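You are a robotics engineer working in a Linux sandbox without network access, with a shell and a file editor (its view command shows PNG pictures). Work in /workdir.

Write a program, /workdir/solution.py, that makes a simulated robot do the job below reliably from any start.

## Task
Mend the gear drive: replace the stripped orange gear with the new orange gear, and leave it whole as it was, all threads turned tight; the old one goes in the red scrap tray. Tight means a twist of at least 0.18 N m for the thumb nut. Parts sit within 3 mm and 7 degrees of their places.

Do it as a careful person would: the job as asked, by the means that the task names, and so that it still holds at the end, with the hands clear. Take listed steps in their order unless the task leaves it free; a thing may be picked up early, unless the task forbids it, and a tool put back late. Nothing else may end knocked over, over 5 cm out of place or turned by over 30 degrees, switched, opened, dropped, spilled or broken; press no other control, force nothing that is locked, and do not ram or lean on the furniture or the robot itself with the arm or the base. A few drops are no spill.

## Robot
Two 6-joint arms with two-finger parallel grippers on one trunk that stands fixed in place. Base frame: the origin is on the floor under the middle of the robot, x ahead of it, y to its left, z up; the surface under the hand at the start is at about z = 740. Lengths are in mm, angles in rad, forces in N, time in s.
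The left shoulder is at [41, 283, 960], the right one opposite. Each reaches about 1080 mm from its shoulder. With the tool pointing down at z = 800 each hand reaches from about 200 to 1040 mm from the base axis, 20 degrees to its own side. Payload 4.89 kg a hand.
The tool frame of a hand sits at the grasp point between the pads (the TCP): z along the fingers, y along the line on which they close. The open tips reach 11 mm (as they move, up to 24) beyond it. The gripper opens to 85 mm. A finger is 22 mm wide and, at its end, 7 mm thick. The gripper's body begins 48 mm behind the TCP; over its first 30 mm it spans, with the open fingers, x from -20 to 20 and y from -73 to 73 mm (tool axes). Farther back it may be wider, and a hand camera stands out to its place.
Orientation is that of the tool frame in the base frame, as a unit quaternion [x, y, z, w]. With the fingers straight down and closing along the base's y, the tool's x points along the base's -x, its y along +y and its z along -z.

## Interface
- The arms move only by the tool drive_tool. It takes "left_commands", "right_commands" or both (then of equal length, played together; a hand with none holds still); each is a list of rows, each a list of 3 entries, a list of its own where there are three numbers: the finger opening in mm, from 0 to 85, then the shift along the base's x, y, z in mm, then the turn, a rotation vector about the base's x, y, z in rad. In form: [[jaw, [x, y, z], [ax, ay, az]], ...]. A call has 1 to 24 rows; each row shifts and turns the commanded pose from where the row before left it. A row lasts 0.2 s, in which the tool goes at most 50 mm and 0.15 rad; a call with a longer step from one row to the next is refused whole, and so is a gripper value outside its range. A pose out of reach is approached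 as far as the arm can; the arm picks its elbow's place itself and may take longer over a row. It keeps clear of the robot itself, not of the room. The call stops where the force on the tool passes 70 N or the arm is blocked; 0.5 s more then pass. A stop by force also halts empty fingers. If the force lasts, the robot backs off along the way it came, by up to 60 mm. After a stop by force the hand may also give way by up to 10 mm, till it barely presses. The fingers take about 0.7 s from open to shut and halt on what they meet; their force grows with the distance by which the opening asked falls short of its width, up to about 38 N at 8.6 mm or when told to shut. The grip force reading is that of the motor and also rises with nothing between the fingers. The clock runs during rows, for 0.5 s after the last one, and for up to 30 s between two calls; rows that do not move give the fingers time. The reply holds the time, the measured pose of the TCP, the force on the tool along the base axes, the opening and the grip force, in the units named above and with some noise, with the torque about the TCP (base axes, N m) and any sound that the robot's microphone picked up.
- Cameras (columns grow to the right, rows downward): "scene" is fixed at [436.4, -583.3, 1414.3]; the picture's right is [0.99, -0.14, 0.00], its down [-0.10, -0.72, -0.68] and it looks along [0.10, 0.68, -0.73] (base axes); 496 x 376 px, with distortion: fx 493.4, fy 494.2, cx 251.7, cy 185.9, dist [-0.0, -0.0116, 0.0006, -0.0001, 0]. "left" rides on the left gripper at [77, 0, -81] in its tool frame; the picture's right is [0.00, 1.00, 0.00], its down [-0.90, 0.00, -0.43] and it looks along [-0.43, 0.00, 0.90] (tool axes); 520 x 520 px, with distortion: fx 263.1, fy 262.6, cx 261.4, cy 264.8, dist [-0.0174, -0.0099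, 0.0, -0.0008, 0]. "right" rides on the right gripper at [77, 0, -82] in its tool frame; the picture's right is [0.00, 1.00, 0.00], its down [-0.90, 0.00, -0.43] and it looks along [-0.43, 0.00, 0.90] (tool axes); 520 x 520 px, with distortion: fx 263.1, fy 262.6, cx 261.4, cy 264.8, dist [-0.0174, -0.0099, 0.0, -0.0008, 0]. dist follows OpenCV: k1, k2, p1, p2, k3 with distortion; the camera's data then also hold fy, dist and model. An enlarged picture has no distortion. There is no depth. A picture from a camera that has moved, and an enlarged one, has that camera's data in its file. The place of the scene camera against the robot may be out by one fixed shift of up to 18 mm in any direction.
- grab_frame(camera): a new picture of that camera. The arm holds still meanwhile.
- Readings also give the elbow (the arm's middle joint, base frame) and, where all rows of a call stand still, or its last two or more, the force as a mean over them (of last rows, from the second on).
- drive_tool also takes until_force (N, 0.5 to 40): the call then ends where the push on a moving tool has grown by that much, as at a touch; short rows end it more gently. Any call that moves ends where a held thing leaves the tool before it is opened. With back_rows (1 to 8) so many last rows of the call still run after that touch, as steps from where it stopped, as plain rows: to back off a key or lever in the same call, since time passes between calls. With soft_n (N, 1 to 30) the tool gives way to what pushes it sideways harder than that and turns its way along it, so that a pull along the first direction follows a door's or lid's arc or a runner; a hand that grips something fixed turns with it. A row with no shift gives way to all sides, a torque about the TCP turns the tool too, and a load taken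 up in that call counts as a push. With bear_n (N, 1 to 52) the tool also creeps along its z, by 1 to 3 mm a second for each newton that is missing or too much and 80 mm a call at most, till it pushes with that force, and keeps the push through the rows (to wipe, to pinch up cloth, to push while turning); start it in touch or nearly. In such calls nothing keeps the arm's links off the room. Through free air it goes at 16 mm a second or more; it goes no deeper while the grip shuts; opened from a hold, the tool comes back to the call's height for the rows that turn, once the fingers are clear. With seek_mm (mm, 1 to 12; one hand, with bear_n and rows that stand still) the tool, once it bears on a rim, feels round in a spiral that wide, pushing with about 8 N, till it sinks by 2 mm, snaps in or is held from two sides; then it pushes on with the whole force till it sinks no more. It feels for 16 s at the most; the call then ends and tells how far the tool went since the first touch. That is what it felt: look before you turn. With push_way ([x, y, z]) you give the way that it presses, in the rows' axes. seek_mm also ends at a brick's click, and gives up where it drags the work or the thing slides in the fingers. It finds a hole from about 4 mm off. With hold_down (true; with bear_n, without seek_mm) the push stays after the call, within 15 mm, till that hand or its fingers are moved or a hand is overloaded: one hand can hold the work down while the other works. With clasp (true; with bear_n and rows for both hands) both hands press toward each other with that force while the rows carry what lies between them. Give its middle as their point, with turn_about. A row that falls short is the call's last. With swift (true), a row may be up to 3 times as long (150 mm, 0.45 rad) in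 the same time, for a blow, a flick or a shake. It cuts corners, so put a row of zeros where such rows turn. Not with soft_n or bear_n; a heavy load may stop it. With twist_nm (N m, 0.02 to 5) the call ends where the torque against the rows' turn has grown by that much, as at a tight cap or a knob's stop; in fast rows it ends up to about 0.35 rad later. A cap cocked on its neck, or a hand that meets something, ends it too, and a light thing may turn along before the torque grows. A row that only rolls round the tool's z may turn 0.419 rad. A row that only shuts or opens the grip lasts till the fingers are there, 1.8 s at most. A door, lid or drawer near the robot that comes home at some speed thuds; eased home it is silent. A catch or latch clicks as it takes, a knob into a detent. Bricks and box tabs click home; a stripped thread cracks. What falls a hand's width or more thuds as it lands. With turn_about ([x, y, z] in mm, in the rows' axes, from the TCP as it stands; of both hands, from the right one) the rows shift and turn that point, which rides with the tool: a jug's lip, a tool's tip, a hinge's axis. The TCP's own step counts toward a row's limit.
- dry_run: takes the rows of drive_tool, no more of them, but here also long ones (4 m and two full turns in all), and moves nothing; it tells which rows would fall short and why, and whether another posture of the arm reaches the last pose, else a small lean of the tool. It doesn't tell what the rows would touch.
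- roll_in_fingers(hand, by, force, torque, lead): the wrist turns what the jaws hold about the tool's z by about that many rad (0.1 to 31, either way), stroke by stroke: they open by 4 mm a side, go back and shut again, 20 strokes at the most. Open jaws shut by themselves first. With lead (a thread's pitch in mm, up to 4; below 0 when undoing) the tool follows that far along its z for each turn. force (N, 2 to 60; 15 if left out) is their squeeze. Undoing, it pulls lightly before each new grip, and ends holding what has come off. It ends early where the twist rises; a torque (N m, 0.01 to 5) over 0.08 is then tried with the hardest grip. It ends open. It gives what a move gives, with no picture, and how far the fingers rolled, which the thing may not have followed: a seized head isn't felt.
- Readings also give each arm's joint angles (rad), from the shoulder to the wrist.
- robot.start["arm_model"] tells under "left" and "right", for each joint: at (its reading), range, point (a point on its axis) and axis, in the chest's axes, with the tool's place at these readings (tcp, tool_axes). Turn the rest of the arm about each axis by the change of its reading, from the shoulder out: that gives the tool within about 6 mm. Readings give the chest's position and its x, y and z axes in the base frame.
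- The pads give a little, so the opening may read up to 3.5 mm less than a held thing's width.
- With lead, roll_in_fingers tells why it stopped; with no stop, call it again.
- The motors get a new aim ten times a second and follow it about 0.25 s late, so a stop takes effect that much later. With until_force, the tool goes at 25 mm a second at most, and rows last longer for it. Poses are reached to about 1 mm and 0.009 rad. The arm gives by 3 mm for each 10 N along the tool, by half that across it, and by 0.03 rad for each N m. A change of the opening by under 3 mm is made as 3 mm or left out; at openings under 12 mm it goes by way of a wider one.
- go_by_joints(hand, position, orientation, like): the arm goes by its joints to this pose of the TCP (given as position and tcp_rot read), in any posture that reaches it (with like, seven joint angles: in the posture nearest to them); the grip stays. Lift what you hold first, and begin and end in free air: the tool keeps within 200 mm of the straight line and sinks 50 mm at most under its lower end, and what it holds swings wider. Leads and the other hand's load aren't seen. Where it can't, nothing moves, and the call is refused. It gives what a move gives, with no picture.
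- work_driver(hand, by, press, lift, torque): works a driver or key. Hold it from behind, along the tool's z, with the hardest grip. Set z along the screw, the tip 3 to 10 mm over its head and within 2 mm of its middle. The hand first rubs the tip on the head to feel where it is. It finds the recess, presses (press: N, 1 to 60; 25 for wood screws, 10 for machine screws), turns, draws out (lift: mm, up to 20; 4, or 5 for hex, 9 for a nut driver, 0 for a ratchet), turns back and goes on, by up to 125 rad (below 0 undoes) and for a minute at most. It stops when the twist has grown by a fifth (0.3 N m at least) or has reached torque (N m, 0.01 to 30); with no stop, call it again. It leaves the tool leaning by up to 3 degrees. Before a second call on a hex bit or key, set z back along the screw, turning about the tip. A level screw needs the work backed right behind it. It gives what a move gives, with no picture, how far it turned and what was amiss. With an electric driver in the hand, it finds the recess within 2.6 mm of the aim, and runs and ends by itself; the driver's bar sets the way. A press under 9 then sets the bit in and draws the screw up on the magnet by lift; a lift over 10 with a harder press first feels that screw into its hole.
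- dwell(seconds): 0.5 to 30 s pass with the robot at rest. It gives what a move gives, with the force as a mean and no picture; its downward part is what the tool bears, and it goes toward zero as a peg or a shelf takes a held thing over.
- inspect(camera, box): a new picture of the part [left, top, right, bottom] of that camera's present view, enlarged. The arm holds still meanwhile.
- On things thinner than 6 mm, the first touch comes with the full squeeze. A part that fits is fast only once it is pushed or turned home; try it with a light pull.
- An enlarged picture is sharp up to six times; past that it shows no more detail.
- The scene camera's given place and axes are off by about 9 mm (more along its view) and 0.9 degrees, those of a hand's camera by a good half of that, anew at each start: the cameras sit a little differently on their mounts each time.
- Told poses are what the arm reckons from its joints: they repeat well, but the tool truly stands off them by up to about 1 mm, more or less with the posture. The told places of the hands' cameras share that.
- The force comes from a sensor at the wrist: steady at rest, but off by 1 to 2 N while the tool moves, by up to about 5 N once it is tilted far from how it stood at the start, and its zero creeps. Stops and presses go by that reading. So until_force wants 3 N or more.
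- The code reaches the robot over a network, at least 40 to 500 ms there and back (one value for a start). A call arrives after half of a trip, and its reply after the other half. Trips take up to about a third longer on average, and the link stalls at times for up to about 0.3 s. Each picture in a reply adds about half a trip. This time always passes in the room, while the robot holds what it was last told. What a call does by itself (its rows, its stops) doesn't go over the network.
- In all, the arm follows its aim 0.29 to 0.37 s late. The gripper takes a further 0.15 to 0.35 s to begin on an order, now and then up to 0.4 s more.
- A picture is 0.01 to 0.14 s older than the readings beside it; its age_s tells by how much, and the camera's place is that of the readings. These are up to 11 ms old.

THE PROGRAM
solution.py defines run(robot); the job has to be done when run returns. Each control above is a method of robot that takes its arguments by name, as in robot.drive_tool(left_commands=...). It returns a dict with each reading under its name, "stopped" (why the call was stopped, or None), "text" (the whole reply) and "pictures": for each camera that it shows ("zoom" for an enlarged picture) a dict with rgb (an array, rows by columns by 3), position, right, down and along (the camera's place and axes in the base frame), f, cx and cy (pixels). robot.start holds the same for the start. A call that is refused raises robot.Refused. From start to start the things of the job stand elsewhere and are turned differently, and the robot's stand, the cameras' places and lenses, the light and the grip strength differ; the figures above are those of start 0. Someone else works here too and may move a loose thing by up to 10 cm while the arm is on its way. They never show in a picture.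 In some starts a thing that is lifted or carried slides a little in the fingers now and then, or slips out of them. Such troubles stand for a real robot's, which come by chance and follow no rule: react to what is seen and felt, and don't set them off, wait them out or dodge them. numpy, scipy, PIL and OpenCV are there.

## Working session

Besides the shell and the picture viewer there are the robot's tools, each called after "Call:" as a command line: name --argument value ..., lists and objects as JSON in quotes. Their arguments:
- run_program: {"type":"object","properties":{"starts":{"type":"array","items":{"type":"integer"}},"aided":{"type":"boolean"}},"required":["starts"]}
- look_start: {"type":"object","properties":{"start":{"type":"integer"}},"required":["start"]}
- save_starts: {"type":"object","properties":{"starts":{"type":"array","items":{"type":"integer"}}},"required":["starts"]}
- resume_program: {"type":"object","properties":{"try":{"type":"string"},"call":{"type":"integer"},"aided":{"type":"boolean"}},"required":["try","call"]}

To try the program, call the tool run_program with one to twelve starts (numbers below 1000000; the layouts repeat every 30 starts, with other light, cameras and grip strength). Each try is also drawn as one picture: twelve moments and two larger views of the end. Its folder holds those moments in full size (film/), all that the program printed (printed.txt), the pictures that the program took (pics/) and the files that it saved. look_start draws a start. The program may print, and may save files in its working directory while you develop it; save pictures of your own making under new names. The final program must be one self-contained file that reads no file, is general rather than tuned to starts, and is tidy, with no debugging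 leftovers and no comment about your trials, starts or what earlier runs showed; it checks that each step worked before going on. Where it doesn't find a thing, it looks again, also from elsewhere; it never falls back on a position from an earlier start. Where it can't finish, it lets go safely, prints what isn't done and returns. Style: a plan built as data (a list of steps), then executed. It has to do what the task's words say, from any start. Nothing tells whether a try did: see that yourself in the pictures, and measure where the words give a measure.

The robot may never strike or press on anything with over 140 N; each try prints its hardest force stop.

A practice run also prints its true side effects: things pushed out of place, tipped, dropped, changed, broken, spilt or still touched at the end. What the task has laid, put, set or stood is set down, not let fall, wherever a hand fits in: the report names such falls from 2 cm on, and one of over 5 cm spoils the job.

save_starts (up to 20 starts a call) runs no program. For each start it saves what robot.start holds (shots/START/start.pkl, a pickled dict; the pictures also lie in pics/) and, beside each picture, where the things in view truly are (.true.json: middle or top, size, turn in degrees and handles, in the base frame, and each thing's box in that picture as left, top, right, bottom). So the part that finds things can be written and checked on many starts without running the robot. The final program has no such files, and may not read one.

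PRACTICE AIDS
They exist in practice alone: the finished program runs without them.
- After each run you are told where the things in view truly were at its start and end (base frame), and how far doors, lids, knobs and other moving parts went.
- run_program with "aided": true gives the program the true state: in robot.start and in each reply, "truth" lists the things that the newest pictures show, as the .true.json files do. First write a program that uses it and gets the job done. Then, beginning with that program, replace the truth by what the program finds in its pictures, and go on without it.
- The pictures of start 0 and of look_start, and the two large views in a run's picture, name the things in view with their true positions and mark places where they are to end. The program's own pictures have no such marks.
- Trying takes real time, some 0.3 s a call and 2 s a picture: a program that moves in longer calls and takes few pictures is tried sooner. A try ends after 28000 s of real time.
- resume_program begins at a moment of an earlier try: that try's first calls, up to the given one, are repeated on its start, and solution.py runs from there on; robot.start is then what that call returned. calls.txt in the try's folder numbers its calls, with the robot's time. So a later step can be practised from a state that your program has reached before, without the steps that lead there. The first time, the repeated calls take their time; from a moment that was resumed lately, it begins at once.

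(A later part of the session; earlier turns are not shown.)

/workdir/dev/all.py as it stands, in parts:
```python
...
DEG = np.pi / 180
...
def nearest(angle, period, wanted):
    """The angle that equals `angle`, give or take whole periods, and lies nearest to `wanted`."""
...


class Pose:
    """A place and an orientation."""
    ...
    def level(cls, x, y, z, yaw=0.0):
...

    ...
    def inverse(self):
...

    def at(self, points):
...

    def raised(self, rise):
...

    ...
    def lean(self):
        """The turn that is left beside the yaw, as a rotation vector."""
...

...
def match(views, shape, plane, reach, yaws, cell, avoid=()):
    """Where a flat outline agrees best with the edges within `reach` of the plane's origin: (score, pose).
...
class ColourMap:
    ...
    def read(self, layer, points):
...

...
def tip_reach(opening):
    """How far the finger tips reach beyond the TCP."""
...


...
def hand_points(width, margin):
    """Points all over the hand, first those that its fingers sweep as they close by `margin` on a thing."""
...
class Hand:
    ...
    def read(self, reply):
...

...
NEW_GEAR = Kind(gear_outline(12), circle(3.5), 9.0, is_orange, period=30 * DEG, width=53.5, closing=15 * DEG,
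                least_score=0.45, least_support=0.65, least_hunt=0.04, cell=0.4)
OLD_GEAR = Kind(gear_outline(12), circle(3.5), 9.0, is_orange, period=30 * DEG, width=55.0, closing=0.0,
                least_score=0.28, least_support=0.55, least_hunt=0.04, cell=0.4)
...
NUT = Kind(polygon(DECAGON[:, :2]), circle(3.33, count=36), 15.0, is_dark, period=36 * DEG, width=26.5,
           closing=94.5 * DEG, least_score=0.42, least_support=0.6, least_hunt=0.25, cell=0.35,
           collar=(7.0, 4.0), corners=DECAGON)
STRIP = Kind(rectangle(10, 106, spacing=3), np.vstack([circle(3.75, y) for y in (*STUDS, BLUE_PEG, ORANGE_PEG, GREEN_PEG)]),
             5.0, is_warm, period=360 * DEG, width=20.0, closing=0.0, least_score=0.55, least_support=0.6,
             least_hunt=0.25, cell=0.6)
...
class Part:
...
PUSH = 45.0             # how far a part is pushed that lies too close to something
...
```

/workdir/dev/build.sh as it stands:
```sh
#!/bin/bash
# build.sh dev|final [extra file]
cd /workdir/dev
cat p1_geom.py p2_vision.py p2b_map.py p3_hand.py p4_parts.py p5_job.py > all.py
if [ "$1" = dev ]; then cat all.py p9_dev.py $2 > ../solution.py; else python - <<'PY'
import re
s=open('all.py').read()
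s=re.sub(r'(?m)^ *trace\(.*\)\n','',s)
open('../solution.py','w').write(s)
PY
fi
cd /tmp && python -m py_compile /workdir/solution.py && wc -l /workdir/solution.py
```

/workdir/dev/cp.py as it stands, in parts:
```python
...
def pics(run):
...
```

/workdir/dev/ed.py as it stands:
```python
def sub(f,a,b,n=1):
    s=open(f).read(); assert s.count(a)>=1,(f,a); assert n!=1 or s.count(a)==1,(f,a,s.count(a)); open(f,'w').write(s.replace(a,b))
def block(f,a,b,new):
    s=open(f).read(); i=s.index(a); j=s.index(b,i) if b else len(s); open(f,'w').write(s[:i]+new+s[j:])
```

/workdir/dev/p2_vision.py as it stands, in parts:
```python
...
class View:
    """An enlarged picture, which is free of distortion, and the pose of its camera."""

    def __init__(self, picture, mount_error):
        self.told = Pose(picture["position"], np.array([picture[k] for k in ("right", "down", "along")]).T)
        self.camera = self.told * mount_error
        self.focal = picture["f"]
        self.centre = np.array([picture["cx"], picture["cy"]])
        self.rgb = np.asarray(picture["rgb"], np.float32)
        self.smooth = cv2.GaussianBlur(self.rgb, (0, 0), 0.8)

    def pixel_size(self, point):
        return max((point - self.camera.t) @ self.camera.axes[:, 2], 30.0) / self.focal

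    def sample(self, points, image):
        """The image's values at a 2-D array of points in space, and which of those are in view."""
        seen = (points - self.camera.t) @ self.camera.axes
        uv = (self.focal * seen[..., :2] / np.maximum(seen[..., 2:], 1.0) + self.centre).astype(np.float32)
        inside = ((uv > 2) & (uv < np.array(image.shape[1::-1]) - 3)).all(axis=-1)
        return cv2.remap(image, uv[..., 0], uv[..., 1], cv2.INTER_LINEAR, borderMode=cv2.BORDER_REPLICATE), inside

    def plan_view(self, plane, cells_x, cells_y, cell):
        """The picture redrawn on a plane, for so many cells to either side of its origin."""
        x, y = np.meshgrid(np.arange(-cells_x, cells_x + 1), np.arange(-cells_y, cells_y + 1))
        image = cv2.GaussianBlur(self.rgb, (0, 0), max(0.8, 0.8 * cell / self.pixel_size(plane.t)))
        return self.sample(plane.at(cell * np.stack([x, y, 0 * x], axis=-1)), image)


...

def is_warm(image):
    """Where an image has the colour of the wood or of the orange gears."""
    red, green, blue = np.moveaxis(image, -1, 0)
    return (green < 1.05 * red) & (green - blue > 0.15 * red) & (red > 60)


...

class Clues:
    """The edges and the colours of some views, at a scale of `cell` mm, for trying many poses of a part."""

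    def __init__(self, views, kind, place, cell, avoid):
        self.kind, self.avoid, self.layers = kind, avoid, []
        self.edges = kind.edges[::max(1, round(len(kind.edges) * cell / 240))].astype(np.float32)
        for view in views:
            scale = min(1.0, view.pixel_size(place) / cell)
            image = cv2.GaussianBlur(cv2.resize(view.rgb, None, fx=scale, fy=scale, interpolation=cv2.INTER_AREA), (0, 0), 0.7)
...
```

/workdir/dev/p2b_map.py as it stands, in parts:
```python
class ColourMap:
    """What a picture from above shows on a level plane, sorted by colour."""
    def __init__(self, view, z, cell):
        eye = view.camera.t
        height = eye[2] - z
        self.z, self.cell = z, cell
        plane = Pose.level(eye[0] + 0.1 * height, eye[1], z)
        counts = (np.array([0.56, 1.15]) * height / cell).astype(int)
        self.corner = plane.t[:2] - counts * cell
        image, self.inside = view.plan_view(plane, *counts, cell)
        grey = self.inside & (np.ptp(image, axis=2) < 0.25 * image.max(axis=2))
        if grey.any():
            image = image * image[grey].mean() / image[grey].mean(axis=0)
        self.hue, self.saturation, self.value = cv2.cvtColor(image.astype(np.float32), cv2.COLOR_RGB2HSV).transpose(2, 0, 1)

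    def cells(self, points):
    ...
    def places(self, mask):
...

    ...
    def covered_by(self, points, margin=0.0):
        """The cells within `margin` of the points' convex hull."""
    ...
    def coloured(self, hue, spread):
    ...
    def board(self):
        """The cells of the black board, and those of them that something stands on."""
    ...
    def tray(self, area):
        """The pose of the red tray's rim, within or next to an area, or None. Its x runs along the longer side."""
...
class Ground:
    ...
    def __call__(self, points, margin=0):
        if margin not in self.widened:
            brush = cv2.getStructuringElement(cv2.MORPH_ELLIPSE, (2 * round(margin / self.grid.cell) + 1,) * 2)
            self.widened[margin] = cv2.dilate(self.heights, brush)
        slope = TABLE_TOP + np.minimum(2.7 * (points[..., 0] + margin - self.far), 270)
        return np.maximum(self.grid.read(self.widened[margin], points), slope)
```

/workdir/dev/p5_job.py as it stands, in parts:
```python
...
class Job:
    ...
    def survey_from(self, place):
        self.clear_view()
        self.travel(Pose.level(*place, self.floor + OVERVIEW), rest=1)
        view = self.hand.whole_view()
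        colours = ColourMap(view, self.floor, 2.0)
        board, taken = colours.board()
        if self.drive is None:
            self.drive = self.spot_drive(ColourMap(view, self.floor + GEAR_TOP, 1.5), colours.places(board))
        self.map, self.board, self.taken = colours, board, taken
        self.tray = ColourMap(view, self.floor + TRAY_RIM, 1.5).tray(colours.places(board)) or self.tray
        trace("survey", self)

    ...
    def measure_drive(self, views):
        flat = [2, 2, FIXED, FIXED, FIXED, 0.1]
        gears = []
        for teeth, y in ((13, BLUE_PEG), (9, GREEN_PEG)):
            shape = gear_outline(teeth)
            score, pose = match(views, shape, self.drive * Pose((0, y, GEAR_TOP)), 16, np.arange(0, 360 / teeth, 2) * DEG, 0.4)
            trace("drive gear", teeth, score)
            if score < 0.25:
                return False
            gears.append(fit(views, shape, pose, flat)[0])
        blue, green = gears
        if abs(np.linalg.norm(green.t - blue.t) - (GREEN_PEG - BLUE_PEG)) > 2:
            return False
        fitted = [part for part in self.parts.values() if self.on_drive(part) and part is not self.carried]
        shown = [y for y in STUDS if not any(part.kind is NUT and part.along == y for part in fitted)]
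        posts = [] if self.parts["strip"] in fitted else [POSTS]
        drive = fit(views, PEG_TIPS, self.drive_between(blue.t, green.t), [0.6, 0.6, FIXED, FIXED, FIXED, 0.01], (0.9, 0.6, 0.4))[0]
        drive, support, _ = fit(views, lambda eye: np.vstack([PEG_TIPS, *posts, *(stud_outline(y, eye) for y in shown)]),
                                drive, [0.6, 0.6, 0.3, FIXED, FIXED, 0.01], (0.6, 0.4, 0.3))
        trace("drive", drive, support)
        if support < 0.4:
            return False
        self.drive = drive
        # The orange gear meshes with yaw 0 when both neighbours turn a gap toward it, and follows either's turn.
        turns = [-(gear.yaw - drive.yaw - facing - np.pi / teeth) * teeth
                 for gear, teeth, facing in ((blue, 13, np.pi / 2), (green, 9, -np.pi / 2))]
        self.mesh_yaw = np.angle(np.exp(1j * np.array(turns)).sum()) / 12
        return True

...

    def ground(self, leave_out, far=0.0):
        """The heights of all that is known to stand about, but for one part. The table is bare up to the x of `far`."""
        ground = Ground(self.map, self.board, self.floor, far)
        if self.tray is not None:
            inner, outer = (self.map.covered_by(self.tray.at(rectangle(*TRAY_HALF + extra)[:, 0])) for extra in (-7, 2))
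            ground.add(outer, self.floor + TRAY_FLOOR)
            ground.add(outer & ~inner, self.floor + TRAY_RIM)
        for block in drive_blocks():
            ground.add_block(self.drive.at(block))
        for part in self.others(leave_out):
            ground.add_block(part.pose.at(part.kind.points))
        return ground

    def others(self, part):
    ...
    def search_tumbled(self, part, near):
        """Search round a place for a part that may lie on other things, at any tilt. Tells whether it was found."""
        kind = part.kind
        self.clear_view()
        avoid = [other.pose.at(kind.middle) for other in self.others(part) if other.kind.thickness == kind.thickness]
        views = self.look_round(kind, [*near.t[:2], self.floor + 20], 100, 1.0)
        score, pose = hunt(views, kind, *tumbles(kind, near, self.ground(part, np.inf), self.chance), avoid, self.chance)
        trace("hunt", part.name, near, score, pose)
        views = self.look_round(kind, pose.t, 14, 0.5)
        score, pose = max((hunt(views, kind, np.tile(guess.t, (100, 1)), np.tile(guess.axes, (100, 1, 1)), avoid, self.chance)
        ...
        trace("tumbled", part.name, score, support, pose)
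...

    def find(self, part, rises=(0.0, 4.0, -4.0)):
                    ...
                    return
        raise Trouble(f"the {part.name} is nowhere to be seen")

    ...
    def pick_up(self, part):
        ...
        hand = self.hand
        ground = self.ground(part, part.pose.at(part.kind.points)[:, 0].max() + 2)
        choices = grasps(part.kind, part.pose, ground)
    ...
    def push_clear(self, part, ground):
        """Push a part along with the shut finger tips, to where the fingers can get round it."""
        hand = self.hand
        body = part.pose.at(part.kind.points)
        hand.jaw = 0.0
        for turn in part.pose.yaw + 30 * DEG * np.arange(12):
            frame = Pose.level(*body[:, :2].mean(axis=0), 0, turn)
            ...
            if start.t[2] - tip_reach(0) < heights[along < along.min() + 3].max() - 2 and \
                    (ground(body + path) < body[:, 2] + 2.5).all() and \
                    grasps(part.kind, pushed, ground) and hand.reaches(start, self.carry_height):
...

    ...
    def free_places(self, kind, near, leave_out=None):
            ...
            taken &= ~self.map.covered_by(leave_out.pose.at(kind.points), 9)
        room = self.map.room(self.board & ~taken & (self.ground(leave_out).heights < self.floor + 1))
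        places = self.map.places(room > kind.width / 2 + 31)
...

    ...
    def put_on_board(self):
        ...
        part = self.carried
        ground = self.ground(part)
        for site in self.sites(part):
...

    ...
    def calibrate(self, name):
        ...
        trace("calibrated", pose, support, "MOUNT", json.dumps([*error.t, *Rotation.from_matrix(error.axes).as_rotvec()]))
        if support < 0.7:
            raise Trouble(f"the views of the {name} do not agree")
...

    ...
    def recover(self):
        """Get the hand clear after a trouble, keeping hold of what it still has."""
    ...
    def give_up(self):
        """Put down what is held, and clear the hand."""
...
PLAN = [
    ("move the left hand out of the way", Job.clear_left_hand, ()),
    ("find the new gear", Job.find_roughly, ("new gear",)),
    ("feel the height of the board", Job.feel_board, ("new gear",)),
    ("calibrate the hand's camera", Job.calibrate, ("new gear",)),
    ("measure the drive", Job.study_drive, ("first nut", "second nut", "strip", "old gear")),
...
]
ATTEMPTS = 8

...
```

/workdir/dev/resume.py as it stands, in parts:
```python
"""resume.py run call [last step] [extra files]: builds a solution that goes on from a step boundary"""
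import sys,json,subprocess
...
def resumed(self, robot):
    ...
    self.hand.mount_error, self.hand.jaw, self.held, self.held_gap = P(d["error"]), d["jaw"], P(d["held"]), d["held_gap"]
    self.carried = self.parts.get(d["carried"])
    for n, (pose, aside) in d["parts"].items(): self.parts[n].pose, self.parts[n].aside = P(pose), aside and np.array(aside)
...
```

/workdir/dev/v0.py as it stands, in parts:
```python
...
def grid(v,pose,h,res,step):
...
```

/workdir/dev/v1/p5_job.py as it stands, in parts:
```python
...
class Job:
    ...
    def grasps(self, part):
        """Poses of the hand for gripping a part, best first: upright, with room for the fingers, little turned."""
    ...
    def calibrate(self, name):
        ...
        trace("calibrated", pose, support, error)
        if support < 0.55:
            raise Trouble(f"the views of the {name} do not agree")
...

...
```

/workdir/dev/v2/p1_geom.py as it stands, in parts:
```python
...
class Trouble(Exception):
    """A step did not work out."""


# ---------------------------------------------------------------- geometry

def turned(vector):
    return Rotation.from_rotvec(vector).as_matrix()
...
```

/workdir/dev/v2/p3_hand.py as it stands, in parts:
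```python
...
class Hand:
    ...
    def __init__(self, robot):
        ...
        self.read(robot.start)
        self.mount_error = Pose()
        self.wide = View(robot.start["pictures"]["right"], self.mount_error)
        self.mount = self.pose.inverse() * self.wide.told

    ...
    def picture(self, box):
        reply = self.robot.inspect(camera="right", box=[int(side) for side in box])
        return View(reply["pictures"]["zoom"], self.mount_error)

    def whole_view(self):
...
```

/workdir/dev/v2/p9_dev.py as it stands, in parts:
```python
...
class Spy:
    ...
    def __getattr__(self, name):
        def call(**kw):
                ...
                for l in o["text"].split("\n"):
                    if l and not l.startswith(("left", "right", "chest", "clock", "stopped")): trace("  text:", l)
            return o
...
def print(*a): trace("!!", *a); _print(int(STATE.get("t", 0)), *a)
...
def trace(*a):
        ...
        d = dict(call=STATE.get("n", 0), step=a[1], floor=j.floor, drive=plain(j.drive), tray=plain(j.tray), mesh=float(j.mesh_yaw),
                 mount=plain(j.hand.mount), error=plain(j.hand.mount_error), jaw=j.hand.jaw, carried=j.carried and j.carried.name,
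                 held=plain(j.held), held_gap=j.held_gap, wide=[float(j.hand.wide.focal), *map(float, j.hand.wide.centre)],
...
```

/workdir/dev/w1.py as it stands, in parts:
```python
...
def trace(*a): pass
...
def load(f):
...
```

```bash
cd /workdir/dev; cp -r . /tmp/dev_bak_026 2>/dev/null; cat > e1.py <<'E'
from ed import *
sub('p2_vision.py','''    """An enlarged picture, which is free of distortion, and the pose of its camera."""

    def __init__(self, picture, mount_error):''','''    """An enlarged picture, which is free of distortion, without its camera's tint, and that camera's pose."""

    def __init__(self, picture, mount_error, tint=1.0):''')
sub('p2_vision.py','self.rgb = np.asarray(picture["rgb"], np.float32)','self.rgb = (picture["rgb"] / tint).astype(np.float32)')
block('p2_vision.py','def is_warm(image):','class Clues','''def is_warm(image, yellowest=1.1):
    """Where an image has the colour of the wood or of the orange gears, which bright light washes out to yellow."""
    red, green, blue = np.moveaxis(image, -1, 0)
    washed_out = red > 0.94 * red.max()
    return (red > 60) & (green - blue > 0.08 * red) & ((green < yellowest * red) | washed_out)


def is_orange(image):
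    return is_warm(image, 0.75)


''')
sub('p2b_map.py','''        grey = self.inside & (np.ptp(image, axis=2) < 0.25 * image.max(axis=2))
        if grey.any():
            image = image * image[grey].mean() / image[grey].mean(axis=0)
        self.hue, self.saturation, self.value = cv2.cvtColor(image.astype(np.float32), cv2.COLOR_RGB2HSV).transpose(2, 0, 1)
''','''        self.colours = image[self.inside] + 1
        self.hue, self.saturation, self.value = cv2.cvtColor(image, cv2.COLOR_RGB2HSV).transpose(2, 0, 1)

    def tint(self):
        """The commonest colour, with its red as 1. Over the board and the table it should be grey."""
        return np.median(self.colours / self.colours[:, :1], axis=0)
''')
sub('p2b_map.py','''        if margin not in self.widened:
            brush = cv2.getStructuringElement(cv2.MORPH_ELLIPSE, (2 * round(margin / self.grid.cell) + 1,) * 2)
            self.widened[margin] = cv2.dilate(self.heights, brush)
''','''        """The heights under points, with all things taken as wider, or narrower, by a margin."""
        if margin not in self.widened:
            brush = cv2.getStructuringElement(cv2.MORPH_ELLIPSE, (2 * round(abs(margin) / self.grid.cell) + 1,) * 2)
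            self.widened[margin] = (cv2.dilate if margin > 0 else cv2.erode)(self.heights, brush)
''')
sub('p3_hand.py','''        self.mount_error = Pose()
''','''        self.mount_error, self.tint = Pose(), 1.0
''')
sub('p3_hand.py','View(reply["pictures"]["zoom"], self.mount_error)','View(reply["pictures"]["zoom"], self.mount_error, self.tint)')
sub('p5_job.py','''        view = self.hand.whole_view()
        colours = ColourMap(view, self.floor, 2.0)
''','''        if self.map is None:
            self.hand.tint *= ColourMap(self.hand.whole_view(), self.floor, 4.0).tint()
        view = self.hand.whole_view()
        colours = ColourMap(view, self.floor, 2.0)
''')
sub('p5_job.py','(ground(body + path) < body[:, 2] + 2.5).all()','(ground(body + path, -4) < body[:, 2] + 2.5).all()')
E
python e1.py; ./build.sh dev; cat > w5.py <<'E'
from w1 import *
from cp import pics
import lab
ims=[]
runs=[r.split('/')[-1] for r in sorted(glob.glob('/workdir/runs/0[12][034679]_*')) if r.split('/')[-1]>'017']
def check(name,p):
    t=ColourMap(View(p,Pose()),748,4.0).tint()
    v=View(p,Pose(),t); c=ColourMap(v,748,2.0)
    try: b,tk=c.board()
    except Trouble as e: print(name,'FAIL',e); return
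    a=c.places(b); c2=ColourMap(v,748+39,1.5)
    blue, green = (c2.places(c2.coloured(hue, 25) & c2.covered_by(a)) for hue in (212, 90))
    d=np.linalg.norm(np.median(blue,0)-np.median(green,0)) if min(len(blue),len(green)) else 0
    tr=ColourMap(v,748+24,1.5).tray(a)
    print(name,t.round(2),np.ptp(a,axis=0),int(tk.sum()*4),len(blue),len(green),round(d),tr is not None)
if __name__=='__main__':
  for run in runs:
    P=pics(run); check(run,load(P[min(P)]))
E
python w5.py
```

```text
1701 /workdir/solution.py
017_start30 [1.   0.94 0.84] [302. 690.] 41356 205 103 96 True
017_start32 [1.   1.   0.97] [296. 678.] 40584 174 72 95 True
017_start33 [1.   0.95 0.88] [290. 668.] 39348 193 101 93 True
017_start35 [1.   0.99 0.98] [298. 680.] 39000 227 118 95 True
017_start36 [1.   0.91 0.83] [292. 656.] 38360 219 78 90 True
017_start37 [1.   0.92 0.83] [296. 674.] 39232 262 114 92 True
017_start38 [1.   0.94 0.86] [292. 672.] 38800 182 88 93 True
017_start39 [1.   0.92 0.83] [290. 660.] 37900 156 91 90 True
017_start42 [1.   0.94 0.9 ] [296. 678.] 39412 241 100 92 True
017_start50 [1.   0.88 0.78] [286. 656.] 37112 241 76 91 True
019_start60 [1.   0.93 0.85] [286. 662.] 38636 181 74 92 True
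019_start61 [1.   0.92 0.87] [300. 682.] 39812 209 89 95 True
019_start62 [1.   0.91 0.81] [286. 660.] 39564 131 31 92 True
019_start63 [1.   0.96 0.89] [290. 660.] 38092 215 92 92 True
019_start64 [1.   0.93 0.84] [290. 666.] 39600 160 59 93 True
019_start65 [1.   0.93 0.86] [292. 668.] 38464 186 81 92 True
019_start66 [1.   0.96 0.89] [292. 674.] 39324 253 118 98 True
019_start67 [1.   0.93 0.84] [294. 674.] 39372 253 98 92 True
020_start70 [1.   0.89 0.81] [284. 654.] 36576 203 81 92 True
020_start71 [1.   0.9  0.82] [294. 678.] 39176 206 80 95 True
020_start72 [1.   0.9  0.83] [302. 682.] 39208 241 133 92 True
020_start73 [1.   0.94 0.88] [286. 656.] 38700 170 76 93 True
020_start74 [1.   0.92 0.85] [294. 672.] 38788 225 103 92 True
020_start80 [1.  0.9 0.8] [294. 670.] 37608 239 95 95 True
020_start81 [1.   0.9  0.81] [296. 674.] 38700 261 96 98 True
020_start87 [1.   0.91 0.83] [288. 662.] 38144 208 72 90 True
023_start72 [1.   0.9  0.83] [300. 682.] 39236 248 130 93 True
023_start73 [1.   0.94 0.88] [284. 656.] 38684 158 80 92 True
023_start75 [1.   0.95 0.88] [296. 674.] 39280 193 88 93 True
023_start76 [1.   0.95 0.88] [304. 694.] 41872 215 114 96 True
023_start80 [1.   0.91 0.8 ] [294. 670.] 37716 254 91 92 True
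023_start87 [1.   0.91 0.83] [288. 662.] 38192 213 69 92 True
024_start100 [1.   0.94 0.87] [290. 666.] 38456 209 92 96 True
024_start101 [1.   0.91 0.84] [294. 672.] 39224 174 89 96 True
024_start102 [1.   0.93 0.85] [288. 654.] 36344 230 85 88 True
024_start103 [1.   0.93 0.87] [280. 650.] 37112 167 67 92 True
024_start104 [1.   0.94 0.86] [296. 670.] 38324 227 85 93 True
024_start105 [1.   0.83 0.72] [298. 684.] 39636 237 106 96 True
024_start106 [1.   0.95 0.87] [298. 676.] 38832 222 125 94 True
024_start107 [1.   0.88 0.81] [296. 674.] 39224 229 101 95 True
026_start100 [1.   0.94 0.87] [292. 666.] 38660 189 102 95 True
026_start101 [1.   0.91 0.84] [294. 672.] 39224 174 88 96 True
026_start102 [1.   0.93 0.85] [288. 654.] 36436 224 84 88 True
026_start105 [1.   0.83 0.72] [298. 684.] 39644 237 106 96 True
026_start106 [1.   0.95 0.87] [298. 676.] 38768 227 130 95 True
026_start108 [1.   0.75 0.62] [294. 676.] 40788 227 97 93 True
026_start109 [1.   0.91 0.82] [292. 668.] 39276 166 68 92 True
026_start110 [1.   0.93 0.86] [296. 672.] 38652 256 92 93 True
026_start111 [1.   0.86 0.78] [286. 660.] 37228 228 83 90 True
026_start112 [1.   0.92 0.85] [290. 668.] 38768 146 81 93 True
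```

```bash
cd /workdir; python - <<'E'
import glob,re
import numpy as np
st={'new':[], 'old':[], 'nut':[], 'strip':[]}; sc={k:[] for k in st}; col=[]; dg={13:[],9:[]}; dr=[]; cal=[]
for f in sorted(glob.glob('runs/02[0346]_*/trace.txt')):
    L=open(f).read().split('\n'); run=f.split('/')[1]
    if run in('026_start112',): L=L[:320]
    for i,l in enumerate(L):
        m=re.match(r'(\d+) \d+ locate (\w+) (\S+) (\S+)',l)
        if m:
            sc[m[2]].append((float(m[3]),float(m[4]),run,m[1]))
            n=re.match(r'(\d+) \d+ looks (\S+) (\S+)',L[i+1])
            if n: st[m[2]].append((float(n[3]),float(n[2]),float(m[3]),float(m[4]),run,m[1]))
        m=re.match(r'(\d+) \d+ collar (\S+)',l)
        if m: col.append((float(m[2]),run,m[1]))
        m=re.match(r'(\d+) \d+ drive gear (\d+) (\S+)',l)
        if m: dg[int(m[2])].append((float(m[3]),run,m[1]))
        m=re.match(r'(\d+) \d+ drive \(.*\) (\S+)',l)
        if m: dr.append((float(m[2]),run,m[1]))
        m=re.match(r'(\d+) \d+ calibrated \(.*\) (\S+)',l)
        if m: cal.append((float(m[2]),run,m[1]))
print('new steps',sorted(st['new'])[-6:]); print('old steps',sorted(st['old'])[:6])
print('collar',[c[0] for c in sorted(col)[-60::3]])
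for k in dg: print(k,sorted(dg[k])[:5])
print('drive',sorted(dr)[:6]); print('cal',sorted(cal)[:4])
for k in sc:
    a=np.array([x[:2] for x in sc[k]]); print(k,len(a),np.percentile(a[:,0],[1,3,10,50]).round(2),np.percentile(a[:,1],[1,3,10,50]).round(2))
print(sorted(sc['old'])[:14])
E
```

```text
new steps [(0.04, 0.94, 0.88, 0.99, '020_start87', '239'), (0.04, 0.94, 0.89, 0.99, '020_start80', '26'), (0.04, 0.94, 0.9, 0.99, '020_start80', '244'), (0.05, 0.94, 0.85, 0.97, '024_start102', '26'), (0.05, 0.94, 0.87, 0.98, '026_start102', '26'), (0.05, 0.94, 0.88, 0.98, '026_start102', '304')]
old steps [(0.29, 0.94, 0.52, 0.76, '024_start105', '230'), (0.29, 0.94, 0.54, 0.7, '020_start74', '243'), (0.29, 0.94, 0.55, 0.72, '023_start72', '501'), (0.3, 0.88, 0.44, 0.72, '020_start72', '215'), (0.3, 0.94, 0.41, 0.77, '026_start105', '249'), (0.3, 0.94, 0.54, 0.73, '020_start72', '693')]
collar [0.36, 0.36, 0.38, 0.38, 0.38, 0.39, 0.39, 0.39, 0.4, 0.4, 0.42, 0.42, 0.44, 0.46, 0.46, 0.47, 0.49, 0.49, 0.53, 0.54]
13 [(0.41, '026_start112', '297'), (0.45, '026_start106', '297'), (0.47, '024_start103', '46'), (0.49, '020_start71', '44'), (0.49, '023_start80', '304')]
9 [(0.33, '023_start76', '46'), (0.33, '026_start101', '590'), (0.33, '026_start105', '44'), (0.33, '026_start109', '46'), (0.34, '023_start76', '429')]
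drive [(0.48, '023_start76', '531'), (0.54, '026_start105', '839'), (0.55, '026_start105', '274'), (0.56, '023_start76', '46'), (0.58, '026_start102', '595'), (0.59, '020_start87', '284')]
cal [(0.76, '020_start73', '38'), (0.76, '026_start112', '38'), (0.78, '023_start73', '38'), (0.84, '024_start102', '38')]
new 436 [0.15 0.16 0.64 0.84] [0.33 0.38 0.9  0.97]
old 126 [0.12 0.14 0.22 0.54] [0.2  0.23 0.31 0.74]
nut 1798 [0.31 0.34 0.66 0.79] [0.25 0.35 0.83 0.93]
strip 295 [0.24 0.29 0.39 0.75] [0.26 0.31 0.44 0.81]
[(0.12, 0.27, '026_start109', '379'), (0.12, 0.31, '024_start107', '335'), (0.13, 0.16, '024_start101', '287'), (0.13, 0.27, '026_start109', '392'), (0.14, 0.22, '026_start101', '247'), (0.15, 0.2, '024_start107', '307'), (0.15, 0.23, '024_start101', '272'), (0.15, 0.29, '026_start101', '232'), (0.16, 0.28, '024_start107', '292'), (0.17, 0.23, '024_start107', '305'), (0.17, 0.31, '024_start107', '336'), (0.18, 0.28, '024_start101', '285'), (0.19, 0.31, '026_start109', '394'), (0.25, 0.31, '026_start101', '245')]
```

```bash
cd /workdir/dev; cat > e2.py <<'E'
from ed import *
sub('p5_job.py','if support < 0.7:','if support < 0.55:')
sub('p5_job.py','if support < 0.4:','if support < 0.33:')
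sub('p5_job.py','if score < 0.25:','if score < 0.2:')
E
python e2.py; ./build.sh dev; cat > w6.py <<'E'
from w1 import *
import lab
from cp import pics
def trace(*a): print(*[('(%.1f %.1f %.1f y%.0f l%.0f,%.0f)'%(*x.t,x.yaw/DEG,*(x.lean[:2]/DEG)) if isinstance(x,Pose) else x) for x in a])
class FakeHand:
    def __init__(s): s.pose=Pose((400,-100,850)); s.gap=85; s.jaw=85; s.heading=0.2
    def reaches(s,*a): return True
    def feel(s,*a,**k): return False
def job_at(run,call):
    d=[json.loads(l) for l in open(f'/workdir/runs/{run}/state.txt')]; d=[x for x in d if x['call']<=call][-1]
    P=lambda x: None if x is None else Pose(*x)
    import w1
    H=w1.Hand; 
    j=Job.__new__(Job); j.hand=FakeHand(); j.floor=d['floor']; j.drive=P(d['drive']); j.tray=P(d['tray']); j.carried=None
    j.parts={n:Part(n,k,0,0,0,P(d['parts'][n][0])) for n,k in (('first nut',NUT),('second nut',NUT),('strip',STRIP),('old gear',OLD_GEAR),('new gear',NEW_GEAR))}
    p=pics(run); v=View(load(p[min(p)]),P(d['error'])); v=View(load(p[min(p)]),P(d['error']),ColourMap(v,748,4.).tint())
    j.map=ColourMap(v,j.floor,2.0); j.board,j.taken=j.map.board()
    j.travel=lambda p,**k: trace('travel',p); j.lower=lambda *a,**k:None
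    return j
if __name__=='__main__':
    import w1; w1.trace=trace
    j=job_at('026_start100',420); s=j.parts['strip']
    for p in j.parts.values(): trace(p.name,p.pose)
    g=j.ground(s,0)
    print(len(grasps(STRIP,s.pose,g)))
    j.push_clear(s,g); trace(s.pose)
    for c in grasps(STRIP,s.pose,g)[:3]: trace(*c)
E
python w6.py
```

```text
1701 /workdir/solution.py
first nut (392.4 -175.8 762.8 y67 l-0,-0)
second nut (412.1 -24.4 762.8 y-16 l-0,-0)
strip (431.6 -105.4 756.4 y-0 l-0,-24)
old gear (495.7 123.5 760.8 y-150 l0,0)
new gear (489.2 -107.3 786.6 y1 l-0,0)
0
(431.6 -105.4 756.4 y-0 l-0,-24)
```

```bash
cd /workdir/dev; cat > w7.py <<'E'
from w6 import *
j=job_at('026_start100',420); part=j.parts['strip']; ground=j.ground(part,0)
body = part.pose.at(part.kind.points)
for turn in part.pose.yaw + 30 * DEG * np.arange(12):
    frame = Pose.level(*body[:, :2].mean(axis=0), 0, turn)
    way = frame.axes[:, 1]
    path = np.linspace(0, PUSH, 12)[:, None, None] * way
    seen = frame.inverse().at(body)
    _, along, heights = seen[np.abs(seen[:, 0]) < 11].T
    start = Pose.level(*frame.at([0, along.min() - 11, 0]), nearest(turn, np.pi, 0.1))
    points = start.at(hand_points(0, 0)) + path
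    start = start.raised((ground(points, 2) - points[..., 2]).max() + 1)
    pushed = Pose(part.pose.t + PUSH * way, part.pose.axes)
    print(round(turn/DEG), way.round(1), 'tip %.1f top %.1f'%(start.t[2] - tip_reach(0), heights[along < along.min() + 3].max()), 'block %.1f'%(ground(body + path,-4) - body[:, 2]).max(), len(grasps(part.kind, pushed, ground)))
E
python w7.py
```

```text
0 [0. 1. 0.] tip 754.6 top 760.4 block 10.4 22
30 [-0.5  0.9  0. ] tip 787.6 top 755.8 block 15.0 100
60 [-0.9  0.5  0. ] tip 787.7 top 755.8 block 15.0 98
90 [-1.  0.  0.] tip 787.7 top 760.4 block 15.0 70
120 [-0.9 -0.5  0. ] tip 787.7 top 755.8 block 15.0 102
150 [-0.5 -0.9  0. ] tip 787.6 top 755.8 block 15.0 116
180 [-0. -1.  0.] tip 763.8 top 760.4 block 10.4 16
210 [ 0.5 -0.9  0. ] tip 754.6 top 752.4 block 30.8 0
240 [ 0.9 -0.5  0. ] tip 777.7 top 752.4 block 38.8 0
270 [ 1. -0.  0.] tip 787.7 top 752.4 block 38.9 0
300 [0.9 0.5 0. ] tip 777.7 top 752.4 block 38.8 0
330 [0.5 0.9 0. ] tip 754.6 top 752.4 block 30.8 16
```

```bash
cd /workdir/dev; grep -n "self.ground(" p5_job.py; cat > e3.py <<'E'
from ed import *
f='p5_job.py'
sub(f,'''    def ground(self, leave_out, far=0.0):
        """The heights of all that is known to stand about, but for one part. The table is bare up to the x of `far`."""''','''    def ground(self, parts, far=0.0):
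        """The heights of the board, the drive, the tray and some parts. The table is bare up to the x of `far`."""''')
sub(f,'''        for part in self.others(leave_out):
            ground.add_block''','''        for part in parts:
            ground.add_block''')
sub(f,'self.ground(part, np.inf)','self.ground(self.others(part), np.inf)')
sub(f,'self.ground(part, part.pose.at','self.ground(self.others(part), part.pose.at')
sub(f,'self.ground(leave_out).heights','self.ground(self.others(leave_out)).heights')
sub(f,'ground = self.ground(part)','ground = self.ground(self.others(part))')
sub(f,'''        """Push a part along with the shut finger tips, to where the fingers can get round it."""
        hand = self.hand
        body = part.pose.at(part.kind.points)
''','''        """Push a part along with the shut finger tips, to where the fingers can get round it."""
        hand = self.hand
        body = part.pose.at(part.kind.points)
        firm = self.ground([], np.inf)
''')
sub(f,'(ground(body + path, -4) <','(firm(body + path, -4) <')
E
python e3.py; ./build.sh dev; sed -i 's/j.ground(s,0)/j.ground(j.others(s),0)/' w6.py; python w6.py
```

```text
260:        score, pose = hunt(views, kind, *tumbles(kind, near, self.ground(part, np.inf), self.chance), avoid, self.chance)
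320:        ground = self.ground(part, part.pose.at(part.kind.points)[:, 0].max() + 2)
421:        room = self.map.room(self.board & ~taken & (self.ground(leave_out).heights < self.floor + 1))
468:        ground = self.ground(part)
1702 /workdir/solution.py
first nut (392.4 -175.8 762.8 y67 l-0,-0)
second nut (412.1 -24.4 762.8 y-16 l-0,-0)
strip (431.6 -105.4 756.4 y-0 l-0,-24)
old gear (495.7 123.5 760.8 y-150 l0,0)
new gear (489.2 -107.3 786.6 y1 l-0,0)
0
travel (432.5 -222.4 778.8 y-0 l0,0)
pushed strip (432.5 -222.4 778.8 y-0 l0,0) [1.23368654e-04 9.99999992e-01 0.00000000e+00] (400.0 -100.0 850.0 y0 l0,0)
(431.6 -60.4 756.4 y-0 l-0,-24)
(432.6 31.6 773.1 y90 l-0,-0) 20.32288480809666 34.32288480809666
(432.6 31.6 773.1 y-90 l-0,-0) 20.32288480809666 34.32288480809666
(432.6 31.6 773.1 y90 l-0,-0) 20.32288480809666 26.32288480809666
```

```bash
cd /workdir/dev; cat > e4.py <<'E'
from ed import *
sub('p1_geom.py','''    """A step did not work out."""
''','''    """A step did not work out."""


class Lost(Trouble):
    """A part was not found by a search of the whole place."""
''')
f='p5_job.py'
sub(f,'raise Trouble(f"the {part.name} is nowhere to be seen")','raise Lost(f"the {part.name} is nowhere to be seen")')
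block(f,'ATTEMPTS = 8',None,'''ATTEMPTS = 8            # at each step; a search of the whole place in vain uses up half of them


def run(robot):
    job = Job(robot)
    for number, (purpose, action, names) in enumerate(PLAN):
        attempts = ATTEMPTS
        while attempts > 0:
            try:
                trace("step", purpose)
                action(job, *names)
                break
            except (Trouble, robot.Refused) as trouble:
                print(f"Trouble while trying to {purpose}: {trouble}")
                attempts -= ATTEMPTS // 2 if isinstance(trouble, Lost) else 1
                job.recover()
        else:
            job.give_up()
            print("Not done: " + "; ".join(step[0] for step in PLAN[number:]))
            return
    print("The drive is mended and the stripped gear lies in the scrap tray.")
''')
sub('p9_dev.py','''not l.startswith(("left", "right", "chest", "clock", "stopped"))''','''not l.startswith(("left", "right", "chest", "clock", "stop"))''')
sub('p9_dev.py','''jaw=j.hand.jaw,''','''jaw=j.hand.jaw, tint=np.broadcast_to(j.hand.tint, 3).tolist(),''')
sub('resume.py','''    self.carried = self.parts.get''','''    if "tint" in d: self.hand.tint = np.array(d["tint"]); self.map = False
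    self.carried = self.parts.get''')
E
python e4.py; ./build.sh dev
```

```text
1708 /workdir/solution.py
```

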